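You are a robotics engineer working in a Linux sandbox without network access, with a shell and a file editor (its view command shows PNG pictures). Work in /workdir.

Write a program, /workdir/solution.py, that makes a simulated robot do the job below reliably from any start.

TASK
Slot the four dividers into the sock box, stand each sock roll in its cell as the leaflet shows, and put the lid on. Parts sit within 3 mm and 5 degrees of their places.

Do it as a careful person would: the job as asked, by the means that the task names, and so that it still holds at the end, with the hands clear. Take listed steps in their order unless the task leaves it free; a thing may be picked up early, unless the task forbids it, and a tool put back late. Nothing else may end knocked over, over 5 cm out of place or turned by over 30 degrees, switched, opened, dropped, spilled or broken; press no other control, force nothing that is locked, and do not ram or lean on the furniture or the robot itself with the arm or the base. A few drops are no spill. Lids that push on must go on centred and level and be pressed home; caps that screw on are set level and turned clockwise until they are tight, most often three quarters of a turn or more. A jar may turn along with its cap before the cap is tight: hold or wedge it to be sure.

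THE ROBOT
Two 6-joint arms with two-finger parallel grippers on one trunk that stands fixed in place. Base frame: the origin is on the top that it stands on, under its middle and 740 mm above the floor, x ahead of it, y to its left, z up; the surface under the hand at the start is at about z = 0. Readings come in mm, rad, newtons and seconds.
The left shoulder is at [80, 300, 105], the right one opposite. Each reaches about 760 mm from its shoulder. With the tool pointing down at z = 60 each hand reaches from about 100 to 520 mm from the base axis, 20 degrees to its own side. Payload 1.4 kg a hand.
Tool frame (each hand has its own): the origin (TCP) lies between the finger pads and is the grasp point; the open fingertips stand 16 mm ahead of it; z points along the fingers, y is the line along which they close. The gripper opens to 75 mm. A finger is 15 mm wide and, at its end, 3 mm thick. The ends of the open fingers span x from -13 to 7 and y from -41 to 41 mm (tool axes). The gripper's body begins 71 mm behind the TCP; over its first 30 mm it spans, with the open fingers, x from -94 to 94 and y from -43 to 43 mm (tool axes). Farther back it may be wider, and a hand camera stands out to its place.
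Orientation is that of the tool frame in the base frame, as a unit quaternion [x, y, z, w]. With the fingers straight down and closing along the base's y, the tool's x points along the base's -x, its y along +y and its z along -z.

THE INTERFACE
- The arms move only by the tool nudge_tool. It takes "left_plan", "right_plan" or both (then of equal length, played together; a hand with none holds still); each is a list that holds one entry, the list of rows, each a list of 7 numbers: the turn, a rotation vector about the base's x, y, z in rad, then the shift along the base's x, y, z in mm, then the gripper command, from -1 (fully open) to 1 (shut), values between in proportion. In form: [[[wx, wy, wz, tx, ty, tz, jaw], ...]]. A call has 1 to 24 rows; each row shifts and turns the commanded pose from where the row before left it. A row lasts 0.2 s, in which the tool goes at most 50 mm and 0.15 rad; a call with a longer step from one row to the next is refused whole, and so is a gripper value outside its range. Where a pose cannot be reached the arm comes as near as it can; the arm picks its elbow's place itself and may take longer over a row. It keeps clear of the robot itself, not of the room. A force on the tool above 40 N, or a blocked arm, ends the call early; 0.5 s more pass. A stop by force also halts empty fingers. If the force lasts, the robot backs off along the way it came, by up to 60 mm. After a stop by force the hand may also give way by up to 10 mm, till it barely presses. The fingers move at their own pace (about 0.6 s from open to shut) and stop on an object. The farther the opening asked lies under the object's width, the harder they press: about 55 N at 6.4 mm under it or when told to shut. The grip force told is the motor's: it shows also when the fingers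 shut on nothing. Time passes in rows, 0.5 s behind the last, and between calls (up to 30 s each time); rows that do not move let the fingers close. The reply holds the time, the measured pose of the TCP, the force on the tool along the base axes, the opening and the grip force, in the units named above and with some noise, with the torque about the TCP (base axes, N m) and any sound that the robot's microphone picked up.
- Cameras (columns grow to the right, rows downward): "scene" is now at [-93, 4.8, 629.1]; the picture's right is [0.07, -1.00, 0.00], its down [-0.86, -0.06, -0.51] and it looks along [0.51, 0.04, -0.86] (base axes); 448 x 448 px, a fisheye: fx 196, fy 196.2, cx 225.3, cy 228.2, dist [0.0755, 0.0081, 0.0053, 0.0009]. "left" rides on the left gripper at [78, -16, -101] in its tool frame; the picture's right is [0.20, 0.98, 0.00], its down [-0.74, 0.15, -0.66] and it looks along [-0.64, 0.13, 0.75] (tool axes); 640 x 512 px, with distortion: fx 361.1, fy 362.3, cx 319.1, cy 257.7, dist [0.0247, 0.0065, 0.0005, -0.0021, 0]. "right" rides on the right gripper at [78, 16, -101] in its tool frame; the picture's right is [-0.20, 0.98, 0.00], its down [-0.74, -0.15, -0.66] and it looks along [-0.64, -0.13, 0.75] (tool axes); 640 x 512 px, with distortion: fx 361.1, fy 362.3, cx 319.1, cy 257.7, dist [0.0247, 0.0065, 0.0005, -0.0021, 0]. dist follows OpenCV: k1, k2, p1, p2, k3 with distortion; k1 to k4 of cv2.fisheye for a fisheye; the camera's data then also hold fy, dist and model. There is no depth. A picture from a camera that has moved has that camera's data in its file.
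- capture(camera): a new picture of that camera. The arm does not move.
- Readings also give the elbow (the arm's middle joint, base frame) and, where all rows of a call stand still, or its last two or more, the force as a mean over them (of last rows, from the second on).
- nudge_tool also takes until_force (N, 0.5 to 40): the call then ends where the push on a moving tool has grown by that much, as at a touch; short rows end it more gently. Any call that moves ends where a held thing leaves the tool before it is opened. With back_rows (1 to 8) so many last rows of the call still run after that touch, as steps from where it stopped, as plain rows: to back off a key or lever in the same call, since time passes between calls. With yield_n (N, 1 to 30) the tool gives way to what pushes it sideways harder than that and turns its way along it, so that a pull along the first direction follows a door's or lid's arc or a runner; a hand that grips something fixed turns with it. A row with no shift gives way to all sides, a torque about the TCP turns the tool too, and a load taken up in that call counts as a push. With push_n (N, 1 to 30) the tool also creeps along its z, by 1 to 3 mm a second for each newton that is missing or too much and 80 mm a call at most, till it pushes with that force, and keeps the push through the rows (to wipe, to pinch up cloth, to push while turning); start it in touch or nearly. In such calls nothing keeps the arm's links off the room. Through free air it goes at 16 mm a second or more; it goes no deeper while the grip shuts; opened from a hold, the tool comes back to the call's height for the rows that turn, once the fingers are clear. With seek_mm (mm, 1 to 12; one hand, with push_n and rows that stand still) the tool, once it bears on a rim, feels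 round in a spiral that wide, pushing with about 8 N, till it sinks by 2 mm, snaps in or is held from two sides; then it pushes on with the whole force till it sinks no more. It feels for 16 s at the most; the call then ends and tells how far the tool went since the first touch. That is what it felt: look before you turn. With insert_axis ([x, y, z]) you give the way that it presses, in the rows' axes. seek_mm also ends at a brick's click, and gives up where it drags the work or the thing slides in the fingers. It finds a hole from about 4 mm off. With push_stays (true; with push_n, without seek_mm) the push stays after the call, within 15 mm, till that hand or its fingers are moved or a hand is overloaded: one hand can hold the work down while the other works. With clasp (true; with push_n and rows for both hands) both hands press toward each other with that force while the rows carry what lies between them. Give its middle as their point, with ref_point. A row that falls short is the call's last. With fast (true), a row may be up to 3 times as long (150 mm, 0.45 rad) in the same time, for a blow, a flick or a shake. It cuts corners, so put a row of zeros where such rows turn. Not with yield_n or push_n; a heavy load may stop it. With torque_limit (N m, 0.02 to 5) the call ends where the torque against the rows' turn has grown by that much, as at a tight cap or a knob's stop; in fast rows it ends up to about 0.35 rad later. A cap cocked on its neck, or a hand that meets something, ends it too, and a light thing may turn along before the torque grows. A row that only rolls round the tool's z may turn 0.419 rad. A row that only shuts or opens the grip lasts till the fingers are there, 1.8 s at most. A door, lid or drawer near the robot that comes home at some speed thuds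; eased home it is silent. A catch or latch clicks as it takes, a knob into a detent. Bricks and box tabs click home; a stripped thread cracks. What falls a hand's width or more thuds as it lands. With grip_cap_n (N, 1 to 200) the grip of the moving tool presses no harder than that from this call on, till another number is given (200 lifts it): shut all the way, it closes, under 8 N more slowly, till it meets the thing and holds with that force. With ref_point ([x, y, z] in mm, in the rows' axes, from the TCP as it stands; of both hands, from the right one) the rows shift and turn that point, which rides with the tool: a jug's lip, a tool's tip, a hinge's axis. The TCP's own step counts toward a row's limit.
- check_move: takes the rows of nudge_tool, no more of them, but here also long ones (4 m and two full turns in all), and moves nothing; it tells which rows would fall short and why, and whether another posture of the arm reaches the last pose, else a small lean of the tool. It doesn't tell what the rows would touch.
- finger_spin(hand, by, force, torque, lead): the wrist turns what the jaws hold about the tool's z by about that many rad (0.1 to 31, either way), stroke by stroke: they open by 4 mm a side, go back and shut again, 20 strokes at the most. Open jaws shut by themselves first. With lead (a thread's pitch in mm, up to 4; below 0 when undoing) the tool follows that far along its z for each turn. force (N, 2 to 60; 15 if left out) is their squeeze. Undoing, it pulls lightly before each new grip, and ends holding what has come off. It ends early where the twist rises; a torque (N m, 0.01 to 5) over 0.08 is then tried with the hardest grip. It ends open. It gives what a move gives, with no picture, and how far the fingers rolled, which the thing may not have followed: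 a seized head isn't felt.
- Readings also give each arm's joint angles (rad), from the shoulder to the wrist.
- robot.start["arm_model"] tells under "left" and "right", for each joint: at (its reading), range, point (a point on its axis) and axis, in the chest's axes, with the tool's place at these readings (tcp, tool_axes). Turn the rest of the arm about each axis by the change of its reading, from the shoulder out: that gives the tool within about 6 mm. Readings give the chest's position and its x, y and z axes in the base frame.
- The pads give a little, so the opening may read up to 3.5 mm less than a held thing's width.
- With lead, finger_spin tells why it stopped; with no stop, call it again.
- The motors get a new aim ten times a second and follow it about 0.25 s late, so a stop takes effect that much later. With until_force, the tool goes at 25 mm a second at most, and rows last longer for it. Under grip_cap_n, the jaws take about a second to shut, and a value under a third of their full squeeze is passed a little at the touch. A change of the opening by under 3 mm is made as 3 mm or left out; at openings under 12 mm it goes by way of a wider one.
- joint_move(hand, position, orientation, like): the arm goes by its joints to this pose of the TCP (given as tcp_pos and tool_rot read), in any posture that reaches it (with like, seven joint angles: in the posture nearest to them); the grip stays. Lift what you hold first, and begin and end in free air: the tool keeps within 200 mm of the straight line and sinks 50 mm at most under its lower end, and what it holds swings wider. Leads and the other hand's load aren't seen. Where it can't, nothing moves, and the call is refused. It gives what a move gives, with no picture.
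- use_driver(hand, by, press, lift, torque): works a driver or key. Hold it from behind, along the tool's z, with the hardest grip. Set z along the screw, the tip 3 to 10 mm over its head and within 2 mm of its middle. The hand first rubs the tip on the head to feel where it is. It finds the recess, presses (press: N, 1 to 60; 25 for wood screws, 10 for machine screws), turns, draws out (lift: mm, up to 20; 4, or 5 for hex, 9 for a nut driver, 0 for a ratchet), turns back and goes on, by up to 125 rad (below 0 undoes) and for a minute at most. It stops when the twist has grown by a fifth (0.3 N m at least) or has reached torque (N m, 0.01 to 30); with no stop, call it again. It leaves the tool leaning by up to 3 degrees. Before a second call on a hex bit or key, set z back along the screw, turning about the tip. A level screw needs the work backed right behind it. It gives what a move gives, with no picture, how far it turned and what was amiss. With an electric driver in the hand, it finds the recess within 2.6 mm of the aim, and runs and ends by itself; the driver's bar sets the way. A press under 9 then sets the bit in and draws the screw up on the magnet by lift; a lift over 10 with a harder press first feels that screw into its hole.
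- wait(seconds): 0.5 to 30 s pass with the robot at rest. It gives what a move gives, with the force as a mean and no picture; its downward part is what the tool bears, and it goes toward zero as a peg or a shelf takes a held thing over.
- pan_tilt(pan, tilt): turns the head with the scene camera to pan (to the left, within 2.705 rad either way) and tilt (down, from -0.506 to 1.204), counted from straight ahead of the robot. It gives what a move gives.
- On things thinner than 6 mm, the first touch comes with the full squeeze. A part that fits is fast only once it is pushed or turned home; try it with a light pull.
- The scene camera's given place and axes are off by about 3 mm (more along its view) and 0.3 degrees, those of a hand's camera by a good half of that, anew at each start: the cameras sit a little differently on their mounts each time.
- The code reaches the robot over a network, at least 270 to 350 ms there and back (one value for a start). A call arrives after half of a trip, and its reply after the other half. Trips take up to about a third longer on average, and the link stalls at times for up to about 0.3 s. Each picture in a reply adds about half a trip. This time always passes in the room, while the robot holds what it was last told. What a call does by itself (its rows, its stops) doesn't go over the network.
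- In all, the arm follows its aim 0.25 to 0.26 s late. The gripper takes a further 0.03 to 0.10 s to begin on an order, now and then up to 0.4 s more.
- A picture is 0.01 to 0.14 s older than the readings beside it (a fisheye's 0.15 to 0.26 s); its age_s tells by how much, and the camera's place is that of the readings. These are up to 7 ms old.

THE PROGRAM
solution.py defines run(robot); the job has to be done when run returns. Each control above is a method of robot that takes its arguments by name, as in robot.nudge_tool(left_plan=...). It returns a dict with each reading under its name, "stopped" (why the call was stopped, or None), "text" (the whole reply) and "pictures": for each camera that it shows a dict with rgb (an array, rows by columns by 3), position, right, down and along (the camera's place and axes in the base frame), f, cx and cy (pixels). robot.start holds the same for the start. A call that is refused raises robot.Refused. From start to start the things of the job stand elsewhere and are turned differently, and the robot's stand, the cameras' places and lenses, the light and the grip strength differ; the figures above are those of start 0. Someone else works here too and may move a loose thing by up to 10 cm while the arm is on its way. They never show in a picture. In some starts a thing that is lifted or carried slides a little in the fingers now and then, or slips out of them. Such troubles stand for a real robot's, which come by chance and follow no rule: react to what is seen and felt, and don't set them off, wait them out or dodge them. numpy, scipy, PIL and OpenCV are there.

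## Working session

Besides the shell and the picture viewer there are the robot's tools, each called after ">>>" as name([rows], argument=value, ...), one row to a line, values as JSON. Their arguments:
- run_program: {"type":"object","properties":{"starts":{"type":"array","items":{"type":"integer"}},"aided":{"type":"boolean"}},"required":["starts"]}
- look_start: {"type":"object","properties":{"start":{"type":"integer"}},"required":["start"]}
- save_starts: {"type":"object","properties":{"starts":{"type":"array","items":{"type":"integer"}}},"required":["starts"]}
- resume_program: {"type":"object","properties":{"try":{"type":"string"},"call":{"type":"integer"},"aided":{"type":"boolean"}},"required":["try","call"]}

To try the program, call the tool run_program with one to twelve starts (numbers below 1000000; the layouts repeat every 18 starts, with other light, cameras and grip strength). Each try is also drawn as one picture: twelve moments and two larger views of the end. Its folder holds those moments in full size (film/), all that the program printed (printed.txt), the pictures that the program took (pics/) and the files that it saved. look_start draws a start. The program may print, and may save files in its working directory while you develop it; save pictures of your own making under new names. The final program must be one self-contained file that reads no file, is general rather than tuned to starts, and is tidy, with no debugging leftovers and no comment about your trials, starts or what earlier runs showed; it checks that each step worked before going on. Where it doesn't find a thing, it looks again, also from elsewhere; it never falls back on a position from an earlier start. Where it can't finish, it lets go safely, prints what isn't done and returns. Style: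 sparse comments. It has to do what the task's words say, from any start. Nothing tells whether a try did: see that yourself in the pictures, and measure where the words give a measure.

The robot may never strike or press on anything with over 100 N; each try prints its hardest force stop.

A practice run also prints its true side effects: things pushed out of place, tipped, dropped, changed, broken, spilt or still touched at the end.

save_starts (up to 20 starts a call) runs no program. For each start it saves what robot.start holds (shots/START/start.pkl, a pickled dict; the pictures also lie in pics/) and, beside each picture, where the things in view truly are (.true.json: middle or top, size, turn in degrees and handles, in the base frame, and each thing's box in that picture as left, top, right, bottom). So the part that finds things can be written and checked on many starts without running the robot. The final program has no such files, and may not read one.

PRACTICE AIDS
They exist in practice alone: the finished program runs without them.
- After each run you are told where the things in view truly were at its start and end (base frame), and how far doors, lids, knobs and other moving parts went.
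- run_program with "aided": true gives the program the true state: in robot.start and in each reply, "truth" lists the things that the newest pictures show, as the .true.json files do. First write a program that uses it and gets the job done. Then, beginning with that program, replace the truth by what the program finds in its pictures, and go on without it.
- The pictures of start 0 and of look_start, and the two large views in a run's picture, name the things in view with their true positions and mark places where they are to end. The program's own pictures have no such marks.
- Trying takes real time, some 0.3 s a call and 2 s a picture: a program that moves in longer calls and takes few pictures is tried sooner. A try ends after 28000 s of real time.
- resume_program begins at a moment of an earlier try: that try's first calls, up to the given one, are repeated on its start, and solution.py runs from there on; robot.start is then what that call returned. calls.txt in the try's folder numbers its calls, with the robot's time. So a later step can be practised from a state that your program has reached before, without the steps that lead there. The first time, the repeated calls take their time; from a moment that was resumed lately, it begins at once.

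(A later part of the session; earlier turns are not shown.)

```bash
cd /workdir && ls && wc -l src/*.py && cat src/f_job.py
```

```text
__pycache__
dev
mk.sh
old
pics
runs
shots
solution.py
src
start0
  167 src/a_geom.py
  329 src/b_arm.py
  148 src/c_view.py
  254 src/d_find.py
   66 src/e_things.py
  576 src/f_job.py
   14 src/z_run.py
 1554 total


# ---------------------------------------------------------------- the job

SLOTS = [(Divider, 'long', upright([s * PITCH[0] / 2, 0, FLOOR], np.pi / 2)) for s in (1, -1)]
SLOTS += [(Divider, 'short', upright([0, s * PITCH[1] / 2, FLOOR])) for s in (-1, 1)]
CELLS = [frame(p) for p in level(grid([1, 0, -1], [1, 0, -1]) * PITCH, FLOOR)]
COVER = (Lid, 'box', frame(Z * (RIM - LID_PLUG)))
GROUND = level(MAP, 0)


class NoView(Trouble):
    """The arm cannot get its camera there."""


class Job:
    def __init__(self, robot):
        self.robot, self.rng, self.setbacks = robot, np.random.default_rng(0), 0
        self.left, self.right = self.arms = [Arm(robot, name, np.array([0, 0, 105.0])) for name in ('left', 'right')]
        self.box = self.sheet = self.plan = None
        self.parts, self.fixtures, self.samples, self.box_lost = [], [], {}, True

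    # ---- the room

    def loose(self, kind):
        return [part for part in self.parts if isinstance(part, kind) and part.seat is None]

    def seated(self, place):
        return next((part for part in self.parts if part.seat is not None and np.allclose(part.seat[:3, 3], place[:3, 3])), None)

    def replace(self, old, new=()):
        self.parts = [part for part in self.parts if part not in old] + list(new)

    def other(self, arm):
        return self.right if arm is self.left else self.left

    def solids(self, arm, but=None):
        solids = MAST + self.other(arm).body() + self.fixtures + ([] if self.box is None else border(self.box, WALL, RIM))
        return solids + [solid for part in self.parts if part not in (but, arm.held) for solid in part.solids()]

    def vary(self, n):
        """Costs that lead to other choices after a setback."""
        return self.rng.random(n) * 8 * self.setbacks

    def park(self, arm):
        if np.abs(arm.q[0] + 125 * DEG) > 0.1:
            for raised in arm.raised[[2, 4]] if self.sheet is None else arm.raised[[4]]:
                arm.travel(np.r_[-125 * DEG, raised[1:]], self.solids(arm))

    def travel(self, arm, q):
        self.park(self.other(arm))
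        arm.travel(q, self.solids(arm))

    def survey(self):
        """Looks over the table with the arms out of the way."""
        for pan, tilt in np.roll([(0.3, 1.0), (0.6, 0.9), (0.0, 1.1)], -(self.setbacks // 2), 0).tolist():
            for arm in self.arms:
                self.park(arm)
            self.robot.pan_tilt(pan=pan, tilt=tilt)
            view = View(self.robot.capture(camera='scene')['pictures']['scene'])
            colour = np.median(view.sample(view.rgb, grid(np.arange(60, 260, 8), np.arange(-200, 150, 8), [0]))[0], 0)
            view.balance(colour)
            view.cover(MAST + self.left.body() + self.right.body())
            if self.box_lost and (T := find_box(view)) is not None:
                self.set_box(T)
            if self.box is None:
                continue
            view.cover([block(self.box, BOX, RIM)])
            if self.sheet is None and (T := find_sheet(view, self.box)) is not None:
                wall = self.box @ frame(X * (apply(inv(self.box) @ T, Z * SHEET[1])[0] + 545))
                self.sheet, self.fixtures = T, [Solid(T @ frame([20, 0, SHEET[1] / 2]), [20, *SHEET / 2]), Solid(wall, [500, 3000, 3000])]
            if not self.seated(COVER[2]) and (T := find_lid(view)) is not None:
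                self.replace(self.loose(Lid), [Lid('box', T)])
            lids = [part.solids()[0] for part in self.parts if isinstance(part, Lid)]
            if self.sheet is not None and lids:
                break
        else:
            raise Trouble('box, lid or leaflet not found')
        wood = [block(self.box, BOX, RIM), *lids]
        limit = apply(inv(self.box), GROUND)[..., 0] < (inv(self.box) @ self.sheet)[0, 3] + 100
        self.top = table_top(view, limit, np.min([solid.gap(GROUND) for solid in wood], 0) < 40)
        view.cover(lids + [Solid(self.sheet @ frame(Z * SHEET[1] / 2), [0, *SHEET / 2])])
        far = np.linalg.norm(MAP - self.box[:2, 3], axis=2) / 2000
        self.rack = GROUND[self.top][(rack_hints(view) - far)[self.top].argmax()]
        self.hints = roll_hints(view) - far
        self.unseen = self.top & (apply(inv(self.sheet), GROUND)[..., 0] < -20) & (wood[0].gap(GROUND + Z * 5) > 20)
        for roll in self.loose(Roll):
            self.unseen &= np.linalg.norm(GROUND - roll.T[:3, 3], axis=2) > 45
        for arm in self.arms:
            self.samples.setdefault(arm.name, [colour])

    def set_box(self, T):
        if self.box is not None:
            T = T @ upright([0, 0, 0], np.pi * (T[:3, 0] @ self.box[:3, 0] < 0))
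            for arm in self.arms:
                arm.forget(T, flat(1.5, 7))
            for part in self.parts:
                if part.seat is not None:
                    part.T = T @ inv(self.box) @ part.T
        self.box, self.box_lost = T, False

    # ---- the hands' cameras

    def look(self, arm, need_box=False):
        """Takes a picture, and from it what it shows of the box and the rolls."""
        samples, held = self.samples[arm.name], arm.held
        view = arm.look(self.robot.capture(camera=arm.name)['pictures'][arm.name], np.median(samples, 0))
        view.bare = view.free.copy()
        view.cover(MAST + self.other(arm).body() + arm.stand)
        if held:
            held.T = arm.pose() @ arm.hold
            view.cover(border(held.T, LID_BAR, LID_TOP) + held.solids()[1:] if isinstance(held, Lid) else held.solids(), 10)
        P = GROUND[::3, ::3][self.top[::3, ::3]]
        P = P[(block(self.box, BOX, RIM).gap(P + Z) > 60) & (np.linalg.norm(P - view.T[:3, 3], axis=1) < 450)]
        colour, free = view.sample(view.rgb, P)
        grey = free & (np.abs(view.sample(view.tone, P)[0]) < [0.8, 0.2, 0.2]).all(1)
        if grey.sum() > 20 and not isinstance(held, Lid):
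            samples += list(colour[grey][::8])
            view.balance(np.median(samples, 0))
        if held or not self.seated(COVER[2]):
            if not arm.fix(view, box_edges, self.box).good and need_box:
                self.box_lost = True
                raise Trouble('the box is not where it was')
        if not held:
            self.note_rolls(view)
        return view

    def note_rolls(self, view):
        free, view.free = view.free, view.bare.copy()
        view.cover([block(self.box @ frame(Z * ROLL_H), BOX, RIM - ROLL_H), Solid(self.sheet @ frame(Z * 185), [0, SHEET[0] / 2, 115]), MAST[0]])
        others = [block(self.box, BOX, RIM), block(self.sheet @ frame(R=rot(-Y * SHEET_LEAN)) @ frame(X * 200), [200, SHEET[0] / 2], 10)]
        view.cover([lid.solids()[1] for lid in self.loose(Lid)], 4)
        eye, seen = view.T[:3, 3], []
        for p, score, tone in spirals(view, frame(level(eye + unit(view.T[:3, 2] * [1, 1, 0]) * 120, ROLL_H)), 280):
            if min(tone_gap(tone, name) for name in SOCKS) < 4 and min(solid.gap(level(p, 5)) for solid in others) > ROLL_R / 2:
                near = [roll for roll in self.loose(Roll) if np.linalg.norm((roll.T[:3, 3] - p)[:2]) < 40]
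                if any(roll in seen for roll in near):
                    continue
                roll = near[0] if near else Roll(None, None)
                roll.T, roll.tones, roll.score = frame(level(p, 0)), (*roll.tones, tone), max(score, roll.score)
                self.replace(near, [roll])
                seen.append(roll)
        sight = cv2.erode(view.free & free, np.ones((75, 75)), borderValue=0)

        def plain(P, reach):
            return view.sample(sight, level(P, ROLL_H))[0] * (np.linalg.norm(level(P, ROLL_H) - eye, axis=-1) < reach) > 0

        self.replace([roll for roll in self.loose(Roll) if roll not in seen and plain(roll.T[None, :3, 3], 260)[0]])
        self.unseen &= ~plain(GROUND, 330)
        view.free, view.rolls = free, seen

    def view(self, arm, P, yaw=None, dist=280, angle=26, need_box=False):
        """Looks at a point from about that far, along about that yaw."""
        if yaw is None:
            yaw = np.arctan2(*(P - arm.kin.base)[1::-1])
        options = grid(np.arange(-180, 180, 12), np.arange(0, 46, 5), [0.8, 0.9, 1, 1.12, 1.25])
        options = options[np.argsort(np.abs(options - [0, 10, 1]) @ [1, 0.5, 100] + 10 * self.vary(len(options)))]
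        sight = dist * np.array([-np.sin(angle * DEG), 0.1 * arm.side, np.cos(angle * DEG)])
        self.park(self.other(arm))
        arm.opening = 0.0 if arm.held else 75.0
        for batch in np.array_split(options, 15):
            poses = [tool_at([0, 0, 0], yaw + turn * DEG, lean * DEG) for turn, lean, _ in batch]
            q = arm.solve([shifted(T, P - apply(T, arm.mount[:3, 3] + k * sight)) for T, k in zip(poses, batch[:, 2])])
            good = (arm.kin.margin(q) > 0.06) & (arm.gaps(q, self.solids(arm)) > [18, ROLL_H + 18]).all(1)
            if good.any():
                self.travel(arm, q[good.argmax()])
                return self.look(arm, need_box)
        raise NoView(f'no view for the {arm.name} arm')

    def calibrate(self, arm):
        """Learns where the arm truly is, from several views of the box."""
        if not arm.calibrated:
            P = apply(self.box, [0, 0, RIM])
            P -= unit((P - arm.kin.base) * [1, 1, 0]) * np.clip(np.linalg.norm(P - arm.kin.base) - 480, 0, 100)
            for turn in (-5, 50, -60):
                self.view(arm, P, np.arctan2(*(P - arm.kin.base)[1::-1]) + turn * DEG, need_box=True)
            arm.calibrated = True

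    def read_leaflet(self):
        if not self.setbacks:
            self.survey()
        self.calibrate(self.left)
        for turn, dist in ((0, 300), (15, 340), (-15, 270)):
            self.plan = read_panel(self.view(self.left, apply(self.sheet, PANEL), yaw_of(self.sheet) + turn * DEG, dist, 20), self.sheet)
            if self.plan:
                return
        self.sheet = None
        raise Trouble('cannot read the leaflet')

    # ---- taking and setting down

    def rate(self, arm, poses, lift, solids, width):
        """What each pose of the tool costs, if it is also to rise straight from there."""
        q = arm.solve(poses)
        margin = np.minimum(arm.kin.margin(q), arm.kin.margin(arm.solve([shifted(T, Z * lift) for T in poses])))
        cost, good = np.full(len(q), np.inf), margin > 0.04
        if good.any():
            gap = (arm.gaps(q[good], solids, width) - [0, 5]).min(1)
            cost[good] = np.where(gap > 0.5, 60 * np.exp(-gap / 4) + 40 * np.exp(-margin[good] / 0.12) + 3 * np.abs(q[good, 4:]).sum(1), np.inf)
        return cost

    def choose(self, arm, part, T, final=True):
        """To set a part down at T: the cost, the tool's frame in the part's and the turn of T that suit the arm best."""
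        self.park(self.other(arm))
        best, solids, ends = (np.inf, None, None), self.solids(arm, part), part.turned(T)
        for lean in part.leans:
            if lean / 2 < best[0]:
                costs, grasps = zip(*part.grasps(lean * DEG, final))
                costs = lean / 2 + self.vary(len(costs)) + costs + self.rate(arm, [part.T @ G for G in grasps], 15, solids, part.opening)
                pairs = [(k, E) for k in np.argsort(costs)[:max(3, 40 // len(ends))] if costs[k] < best[0] for E in ends]
                if pairs:
                    total = costs[[k for k, _ in pairs]] + self.rate(arm, [E @ grasps[k] for k, E in pairs], part.lift if final else 15, solids, part.width + 9)
                    k, E = pairs[total.argmin()]
                    best = min(best, (total.min(), grasps[k], E), key=lambda b: b[0])
        return best

    def locate(self, part, view):
        if isinstance(part, Roll):
            found = part in view.rolls
        else:
            fit = Fit(view, part.edges, part.T, spread([0.4, 0.4, 2], [8, 8 if isinstance(part, Lid) else 4, 3]), 40)
            if found := fit.hits > 40 and fit.share > 0.65:
                part.T = levelled(fit.T, fit.T[2, 3])
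        if not found:
            self.replace([part])
            raise Trouble(f'the {part} is not where it was')

    def hover(self, arm, part, G):
        """Goes to where the camera sees what the tool would grasp."""
        arm.opening = min(part.opening + 35, 75.0)
        options = [arm.way_up(part.T @ G, 60, back)[-1] for back in (25, 12, 0, -15)]
        self.travel(arm, options[np.minimum(arm.gaps(options, self.solids(arm))[:, 0], 8).argmax()])

    def take(self, arm, part, T, final=True):
        """Grasps a part so that it can be set down at T, and returns T as it has to be turned for that."""
        for _ in range(6):
            cost, G, end = self.choose(arm, part, T, final)
            if final and cost > 70 and self.relay(part, T, cost - 20):
                continue
            if G is None:
                break
            before = part.T
            self.hover(arm, part, G)
            self.locate(part, self.look(arm))
            if np.linalg.norm((part.T - before)[:3, 3]) < 12 and self.rate(arm, [part.T @ G], 15, self.solids(arm, part), part.opening)[0] < np.inf:
                self.grasp(arm, part, G, part.opening)
                return end
        raise Trouble(f'no grasp on the {part}')

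    def grasp(self, arm, part, G, opening):
        way = arm.way_up(part.T @ G, 30)
        arm.grip(opening)
        arm.glide(arm.pose(way[-1]))
        arm.settle(arm.pose(way[-1]), near=1.5, turn=0.012)
        arm.follow(way[-3::-2], 12)
        arm.settle(part.T @ G, near=0.8, turn=0.008)
        arm.grip(0.0)
        if abs(arm.width + 1 - part.width) > 1.5 + part.width / 12:
            arm.grip(opening)
            raise Trouble(f'the {part} is not in the fingers')
        if part.seat is None:
            part.origin, part.taken = part.T, G
        arm.held, arm.hold = part, inv(arm.pose()) @ part.T
        if isinstance(part, Divider):
            arm.hold = twist(untwist(arm.hold @ G) * [0, 1, 0, 1, 0, 1]) @ inv(G)
        else:
            arm.hold[1, 3] -= apply(arm.hold, G[2, 3] * Z)[1]

    def release(self, arm):
        part = arm.held
        part.T = arm.pose() @ arm.hold
        arm.grip(part.width + 9)
        arm.held = None
        arm.rise()

    def lift(self, arm, height=95.0):
        """Goes up. A divider is turned askew as soon as it can be, or it would jam between the walls."""
        if isinstance(arm.held, Divider):
            T = arm.pose() @ arm.hold
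            if block(self.box, BOX, 66).gap(T[:3, 3]) < 0:
                for z in np.arange(T[2, 3] + 5, 64, 5):
                    arm.glide(levelled(T, z) @ inv(arm.hold), 4, 0)
                arm.glide(levelled(T, 70) @ self.askew(arm, T) @ inv(arm.hold), 10, 0)
            arm.glide(shifted(arm.pose(), Z * 15), 10, 0)
        arm.rise(height)

    def askew(self, arm, T):
        options = [upright([0, 0, 0], yaw * DEG) for yaw in (-15, 15)]
        return max(options, key=lambda R: arm.kin.margin(arm.solve([levelled(T, 92) @ R @ inv(arm.hold)]))[0])

    def in_hand(self, arm, model, C):
        """Measures how the held part sits in the fingers; C tells how it may have slid about them."""
        view, A = self.look(arm), adjoint(frame(inv(arm.hold)[:3, 3]))
        view.free = view.bare
        fit = Fit(view, model, arm.pose() @ arm.hold, A @ C @ A.T, 30)
        if fit.share > 0.5:
            arm.hold = inv(arm.pose()) @ fit.T

    def carry(self, arm, end):
        """Sets the held part down, by feel for the height."""
        T = end @ inv(arm.hold)
        if np.linalg.norm((arm.pose() - T)[:2, 3]) > 15:
            self.lift(arm, 92)
            self.travel(arm, arm.way_up(T, 96 - end[2, 3])[-1])
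            self.look(arm, arm.held.seat is not None)
        way = arm.way_up(shifted(T, Z * 5), max((arm.pose() - T)[2, 3] - 5, 0))
        arm.follow(way[-2::-1], 15)
        left = arm.sink(T, [2.5, 0, -2.5, -5, -7.5], 1.5)
        arm.settle(shifted(T, Z * (left + 1.5)), arm.hold[:3, 3], 0.6, 0.008, 8)
        self.release(arm)

    def spots(self, part):
        """Free places near a part: for a divider along its own line, for a roll anywhere in good reach."""
        solids = self.solids(self.left, part) + self.left.stand + [block(self.box, BOX, RIM)]
        if not isinstance(part, Roll):
            spots = [part.T @ frame(X * d) for d in (70, -70)]
            return [T for T in spots if min(solid.gap(apply(T, part.balls[:, :3])).min() for solid in solids) > 15]
        P = GROUND[::6, ::6][self.top[::6, ::6]]
        P = P[np.abs(np.linalg.norm(P - self.left.kin.base, axis=1) - 335) < 85]
        room = np.min([solid.gap(P + Z * 5) for solid in solids + [post(self.rack, 110, 20)]], 0) - ROLL_R
        cost = np.linalg.norm(P - part.T[:3, 3], axis=1) + 20 * np.maximum(45 - room, 0)
        return [frame(p) for p in P[room > 20][np.argsort(cost[room > 20])[:24:4]]]

    def relay(self, part, T, limit):
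        """Lets either arm move a part to a spot from which the left one brings it to T, if each costs less than the limit."""
        origin, options = part.T, []
        for spot in self.spots(part):
            part.T = spot
            onward = self.choose(self.left, part, T)[0]
            part.T = origin
            options += [((self.choose(arm, part, spot, False)[0], onward), arm, spot) for arm in self.arms if onward < limit]
        costs, arm, spot = min(options, key=lambda option: sum(option[0]), default=([np.inf], None, None))
        if max(costs) < limit:
            self.calibrate(arm)
            self.carry(arm, self.take(arm, part, spot, False))
            part.T = levelled(part.T, spot[2, 3])
        return max(costs) < limit

    # ---- dividers

    def find_dividers(self):
        T = upright(self.rack, yaw_of(self.box) + np.pi / 2)
        T = T @ upright([0, 0, 0], np.pi * (T[:3, 0] @ (self.rack - self.left.kin.base) < 0))
        views = []
        for x, y in ((-80, 70), (-30, 0), (-50, -60)):
            with suppress(NoView):
                views.append(self.view(self.left, apply(T, [x, y, TALL]), yaw_of(T), 280, 25))
        found = find_dividers(views, T, lambda P: block(self.box, BOX, RIM).gap(P) > 8)
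        self.replace(self.loose(Divider))
        for kind, T in found:
            if sum(part.name == kind for part in self.parts) < 2:
                self.parts.append(Divider(kind, T))

    def pick_divider(self, name, T):
        if self.setbacks or not any(part.name == name for part in self.loose(Divider)):
            self.find_dividers()
        return min((part for part in self.loose(Divider) if part.name == name), key=lambda part: self.choose(self.left, part, T)[0], default=None)

    def show_end(self, arm, q):
        """Swings the held divider from these joint angles till the camera sees its end against the bare table."""
        options = q + np.outer(sorted(np.arange(-90, 91, 5) * DEG, key=abs), np.eye(6)[0])
        T, end = arm.chain(options)[0], X * np.sign(arm.hold[0, 0]) * (arm.held.half - 10)
        eye, ends = (T @ arm.mount)[:, :3, 3], [(T @ arm.hold @ frame(end + Z * z))[:, :3, 3] for z in (0, TALL)]
        behind = np.array([eye + (P - eye) * (eye[:, 2:] - z) / (eye - P)[:, 2:] for P in ends for z in (5, 40, 75)])
        clear = np.min([solid.gap(behind).min(0) for solid in self.solids(arm) + [block(self.box, BOX, RIM), post(self.rack, 110, 20)]], 0)
        good = (arm.kin.margin(options) > 0.02) & (arm.gaps(options, self.solids(arm))[:, 0] > 12)
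        self.travel(arm, options[np.where(good, np.minimum(clear, 12) + self.vary(len(good)), -99).argmax()])

    def slot(self, arm, end):
        """Brings the held divider in askew, turns it into line and lowers it; it is kept in hand if it sticks."""
        def tool(height, turn=frame()):
            return levelled(end, height) @ turn @ inv(arm.hold)

        kind = arm.held.name
        mouth = 55 if kind == 'long' else 31
        self.lift(arm, 86)
        askew = self.askew(arm, end)
        self.show_end(arm, arm.solve([tool(96, askew)])[0])
        self.in_hand(arm, divider_edges(kind, True), spread([0.3, 2, 0.25], [3, 1.5, 2.5]))
        arm.centre(apply(arm.hold, inv(arm.hold)[:3, 3] * [1, 0, 1])[1])
        self.travel(arm, arm.solve([tool(96, askew)])[0])
        self.look(arm, need_box=True)
        if arm.sink(tool(0, askew), [90, 85, 80, 75], 4, 0.4) > 79:
            return
        arm.glide(tool(70, askew), 10, 0)
        arm.glide(tool(70), 10, 0)
        arm.glide(tool(mouth + 12), 8, 0)
        self.look(arm, need_box=True)
        arm.sink(tool(mouth), [9, 6.5, 4, 2], 4, 0.4)
        if arm.sink(tool(mouth), [0, -2, -4, -7, -11, -16], 4) < -12 and arm.sink(tool(FLOOR), np.arange(mouth - 27, -16, -5), 6) < 6:
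            self.release(arm)

    def slotted(self, arm, part):
        T = self.box @ part.seat
        across = T[:3, 1] * np.sign(T[:3, 1] @ (T[:3, 3] - arm.kin.base))
        view = self.view(arm, apply(T, Z * TALL), np.arctan2(*across[1::-1]), 250, 22, need_box=True)
        fit = Fit(view, divider_edges(part.name, True, TALL), T, spread([0.1, 2, 0.1], [0.3, 0.3, 5]), 25)
        if fit.share < 0.55:
            raise Trouble(f'the {part} is not seen in its slot')
        part.T, ends = fit.T, np.outer([-1, 1], X * part.half)
        return np.abs(apply(fit.T, ends) - apply(T, ends)).max() < 4

    # ---- rolls

    def name_rolls(self):
        """Names the loose rolls by their tones, and returns the names that are left over."""
        rolls, names = self.loose(Roll), [name for name in SOCKS if not any(part.seat is not None and part.name == name for part in self.parts)]
        cost = np.array([tone_gap(np.median(roll.tones, 0) + 0.1 * X, name) for roll in rolls for name in names]).reshape(len(rolls), len(names))
        for roll in rolls:
            roll.name = None
        for i, j in zip(*linear_sum_assignment(np.minimum(cost, 5) ** 2)):
            rolls[i].name = names[j] if cost[i, j] < 4 and cost[i, j] < cost[i].min() + 1.2 else None
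        return set(names) - {roll.name for roll in rolls}

    def find_rolls(self):
        """Looks at the likeliest places till every roll has been seen clearly."""
        far, arm = np.linalg.norm(GROUND - self.left.kin.base, axis=2) > 620, self.left
        for _ in range(40):
            missing, unsure = self.name_rolls(), [roll for roll in self.loose(Roll) if roll.score < 0.33]
            if missing and self.unseen.any():
                k, unsure = np.where(self.unseen, self.hints + 0.2 * (far == (arm is self.right)), -9).argmax(), []
            elif unsure:
                k = np.linalg.norm(GROUND - unsure[0].T[:3, 3], axis=2).argmin()
            else:
                return
            P, arm = GROUND.reshape(-1, 3)[k], self.arms[int(far.flat[k])]
            self.unseen &= np.linalg.norm(GROUND - P, axis=2) > 40
            self.calibrate(arm)
            with suppress(NoView):
                self.view(arm, P + Z * ROLL_H, dist=240, angle=27)
            self.replace([roll for roll in unsure[:1] if roll.score < 0.33])

    def pick_roll(self, name, T):
        self.find_rolls()
        return next((roll for roll in self.loose(Roll) if roll.name == name), None)

    def stands(self, arm, roll):
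        T = self.box @ roll.seat
        view = self.view(arm, apply(self.box, roll.seat[:3, 3] * [0.7, 0.7, 0] + Z * (FLOOR + ROLL_H)), dist=230, need_box=True)
        found = spirals(view, shifted(T, Z * ROLL_H), 25)
        if not found:
            raise Trouble(f'the {roll} is not seen in its cell')
        roll.T = frame(found[0][0] - Z * ROLL_H, T[:3, :3])
        if not roll.checked:
            arm.centre(0.4 * np.clip((roll.T - T)[:3, 3] @ (T @ roll.taken)[:3, 1], -2, 2))
        return np.linalg.norm((roll.T - T)[:3, 3]) < (2.1 if roll.checked else 1.6)

    # ---- lid

    def pick_lid(self, name, T):
        for lid in self.loose(Lid):
            for _ in range(3):
                self.locate(lid, self.view(self.left, apply(lid.T, Z * LID_TOP), dist=330, angle=25))
                if self.choose(self.left, lid, T)[1] is not None:
                    break
                self.drag(self.left, lid)
            return lid

    def drag(self, arm, lid):
        """Pulls the lid nearer, with the shut fingers hooked behind a corner of its frame."""
        def tool(p, twirl):
            out = (p - arm.kin.base) * [1, 1, 0]
            lean = np.clip(np.linalg.norm(out) - 430, 0, 225) / 4.5 * DEG
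            return tool_at(p, np.arctan2(out[1], out[0]), lean) @ upright(-Z * (16 + 4 * lean), twirl)

        pulls, solids = [], self.solids(arm, lid)
        for a in apply(lid.T, level(grid([1, -1], [1, -1]) * (BOX - LID_BAR - 12), LID_TOP)):
            for heading, length in grid(np.arange(-60, 61, 15) * DEG, [70, 100, 130, 160]):
                b = a + length * rot(Z * heading) @ unit((a - lid.T[:3, 3]) * [1, 1, 0])
                T = upright(b, heading - 2 * np.arctan(np.tan(heading / 2) * np.exp(-length / 290))) @ frame(-a) @ lid.T
                if min(solid.gap(apply(T, lid.balls[:, :3])).min() for solid in solids + [post(self.rack, 80, 20)]) > 25:
                    pulls.append((max(np.linalg.norm(T[:3, 3] - arm.kin.base), 560) + length / 10, a, b, T))
        for _, a, b, T in sorted(pulls, key=lambda pull: pull[0]):
            for twirl in np.array([0, 45, -45, 90, -90]) * DEG:
                q = arm.solve([tool(p, twirl) for p in np.linspace(a, b, 9)])
                if arm.kin.margin(q).min() > 0.06 and arm.gaps(q, solids + lid.solids()[1:], 0.0)[:, 0].min() > 10:
                    way = arm.way_up(tool(a, twirl), 80)
                    self.travel(arm, way[-1])
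                    arm.grip(0.0)
                    arm.follow(way[-2:0:-1], 15)
                    depth = arm.sink(tool(a, twirl), np.arange(8, -16, -2), 2) - 2
                    for p in np.linspace(a, b, 17)[1:]:
                        arm.glide(tool(p + Z * depth, twirl), 4, 0)
                    lid.T = T
                    return arm.rise()
        raise Trouble('the lid is out of reach')

    def cover(self, arm, end):
        """Lowers the held lid centred and level and presses it home; it is kept in hand if it stays on the rim."""
        def tool(height):
            return shifted(end, Z * height) @ inv(arm.hold)

        arm.rise(100)
        self.travel(arm, arm.solve([tool(35)])[0])
        self.in_hand(arm, lid_edges, spread(2, 4))
        arm.glide(tool(30), 10)
        self.look(arm, need_box=True)
        arm.glide(tool(14), 8)
        self.in_hand(arm, lid_edges, spread(1.5, 2))
        arm.settle(tool(9), arm.hold[:3, 3], 0.5, 0.004, 8)
        arm.sink(tool(0), [7, 5.5, 4, 2.5, 1], 7)
        for d in [*ring(3, 0, 6), X * 3]:
            arm.glide(shifted(tool(0), d), 3, 0)
        if arm.sink(tool(0), np.arange(-1, -14, -2), 7) < 3.5:
            self.release(arm)

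    def covers(self, arm, lid):
        T = self.box @ lid.seat
        fit = Fit(self.view(arm, apply(T, Z * LID_TOP)), lid_edges, T, spread(1.5, 4), 30)
        if fit.share < 0.65:
            raise Trouble('the lid is not seen on the box')
        lid.T = fit.T
        off = untwist(inv(T) @ fit.T)
        return np.linalg.norm(off[:3]) < 0.9 * DEG and np.linalg.norm(off[3:5]) < 2.5 and off[5] < 0.8

    # ---- steps and setbacks

    def assemble(self, kind, name, place):
        """Brings a part to its place in the box, and sets it anew till it is seen to sit there."""
        pick, put, sits = {Divider: (self.pick_divider, self.slot, self.slotted), Roll: (self.pick_roll, self.carry, self.stands),
                           Lid: (self.pick_lid, self.cover, self.covers)}[kind]
        arm, part = self.left, self.seated(place)
        self.calibrate(arm)
        if not part:
            if not (part := pick(name, self.box @ place)):
                raise Trouble(f'the {kind(name, place)} was not found')
            part.seat = inv(self.box) @ self.take(arm, part, self.box @ place)
        for _ in range(7):
            if arm.held:
                put(arm, self.box @ part.seat)
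            if not arm.held:
                if sits(arm, part):
                    part.checked = True
                    return
                self.hover(arm, part, part.taken)
                self.grasp(arm, part, part.taken, min(part.opening, 58.0))
        raise Trouble(f'the {part} does not go into its place')

    def recover(self, arm, keep):
        """Lifts the hand. What it holds is put back, unless it is on its way to the box and is to be kept."""
        arm.read(self.robot.wait(seconds=1))
        part = arm.held
        if arm.dropped():
            self.replace([part])
            arm.held = None
        self.lift(arm)
        if arm.held and (part.seat is None or not keep):
            part.seat = None
            self.carry(arm, part.origin)

    def attempt(self, step, *args):
        """Tries a step, after each setback with a new look over the table; tells whether it worked."""
        for setbacks in range(6):
            self.setbacks = setbacks
            try:
                if setbacks:
                    for arm in self.arms:
                        self.recover(arm, setbacks < 3)
                    self.survey()
                step(*args)
                return True
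            except Exception as trouble:
                self.complain(trouble)
        return False

    def complain(self, trouble):
        print(f'Setback: {trouble}')

    def withdraw(self, arm):
        with suppress(Exception):
            self.recover(arm, False)
        with suppress(Exception):
            if arm.held:
                arm.sink(arm.pose(), np.arange(-4, -240, -4), 3)
                self.release(arm)
            self.park(arm)
```

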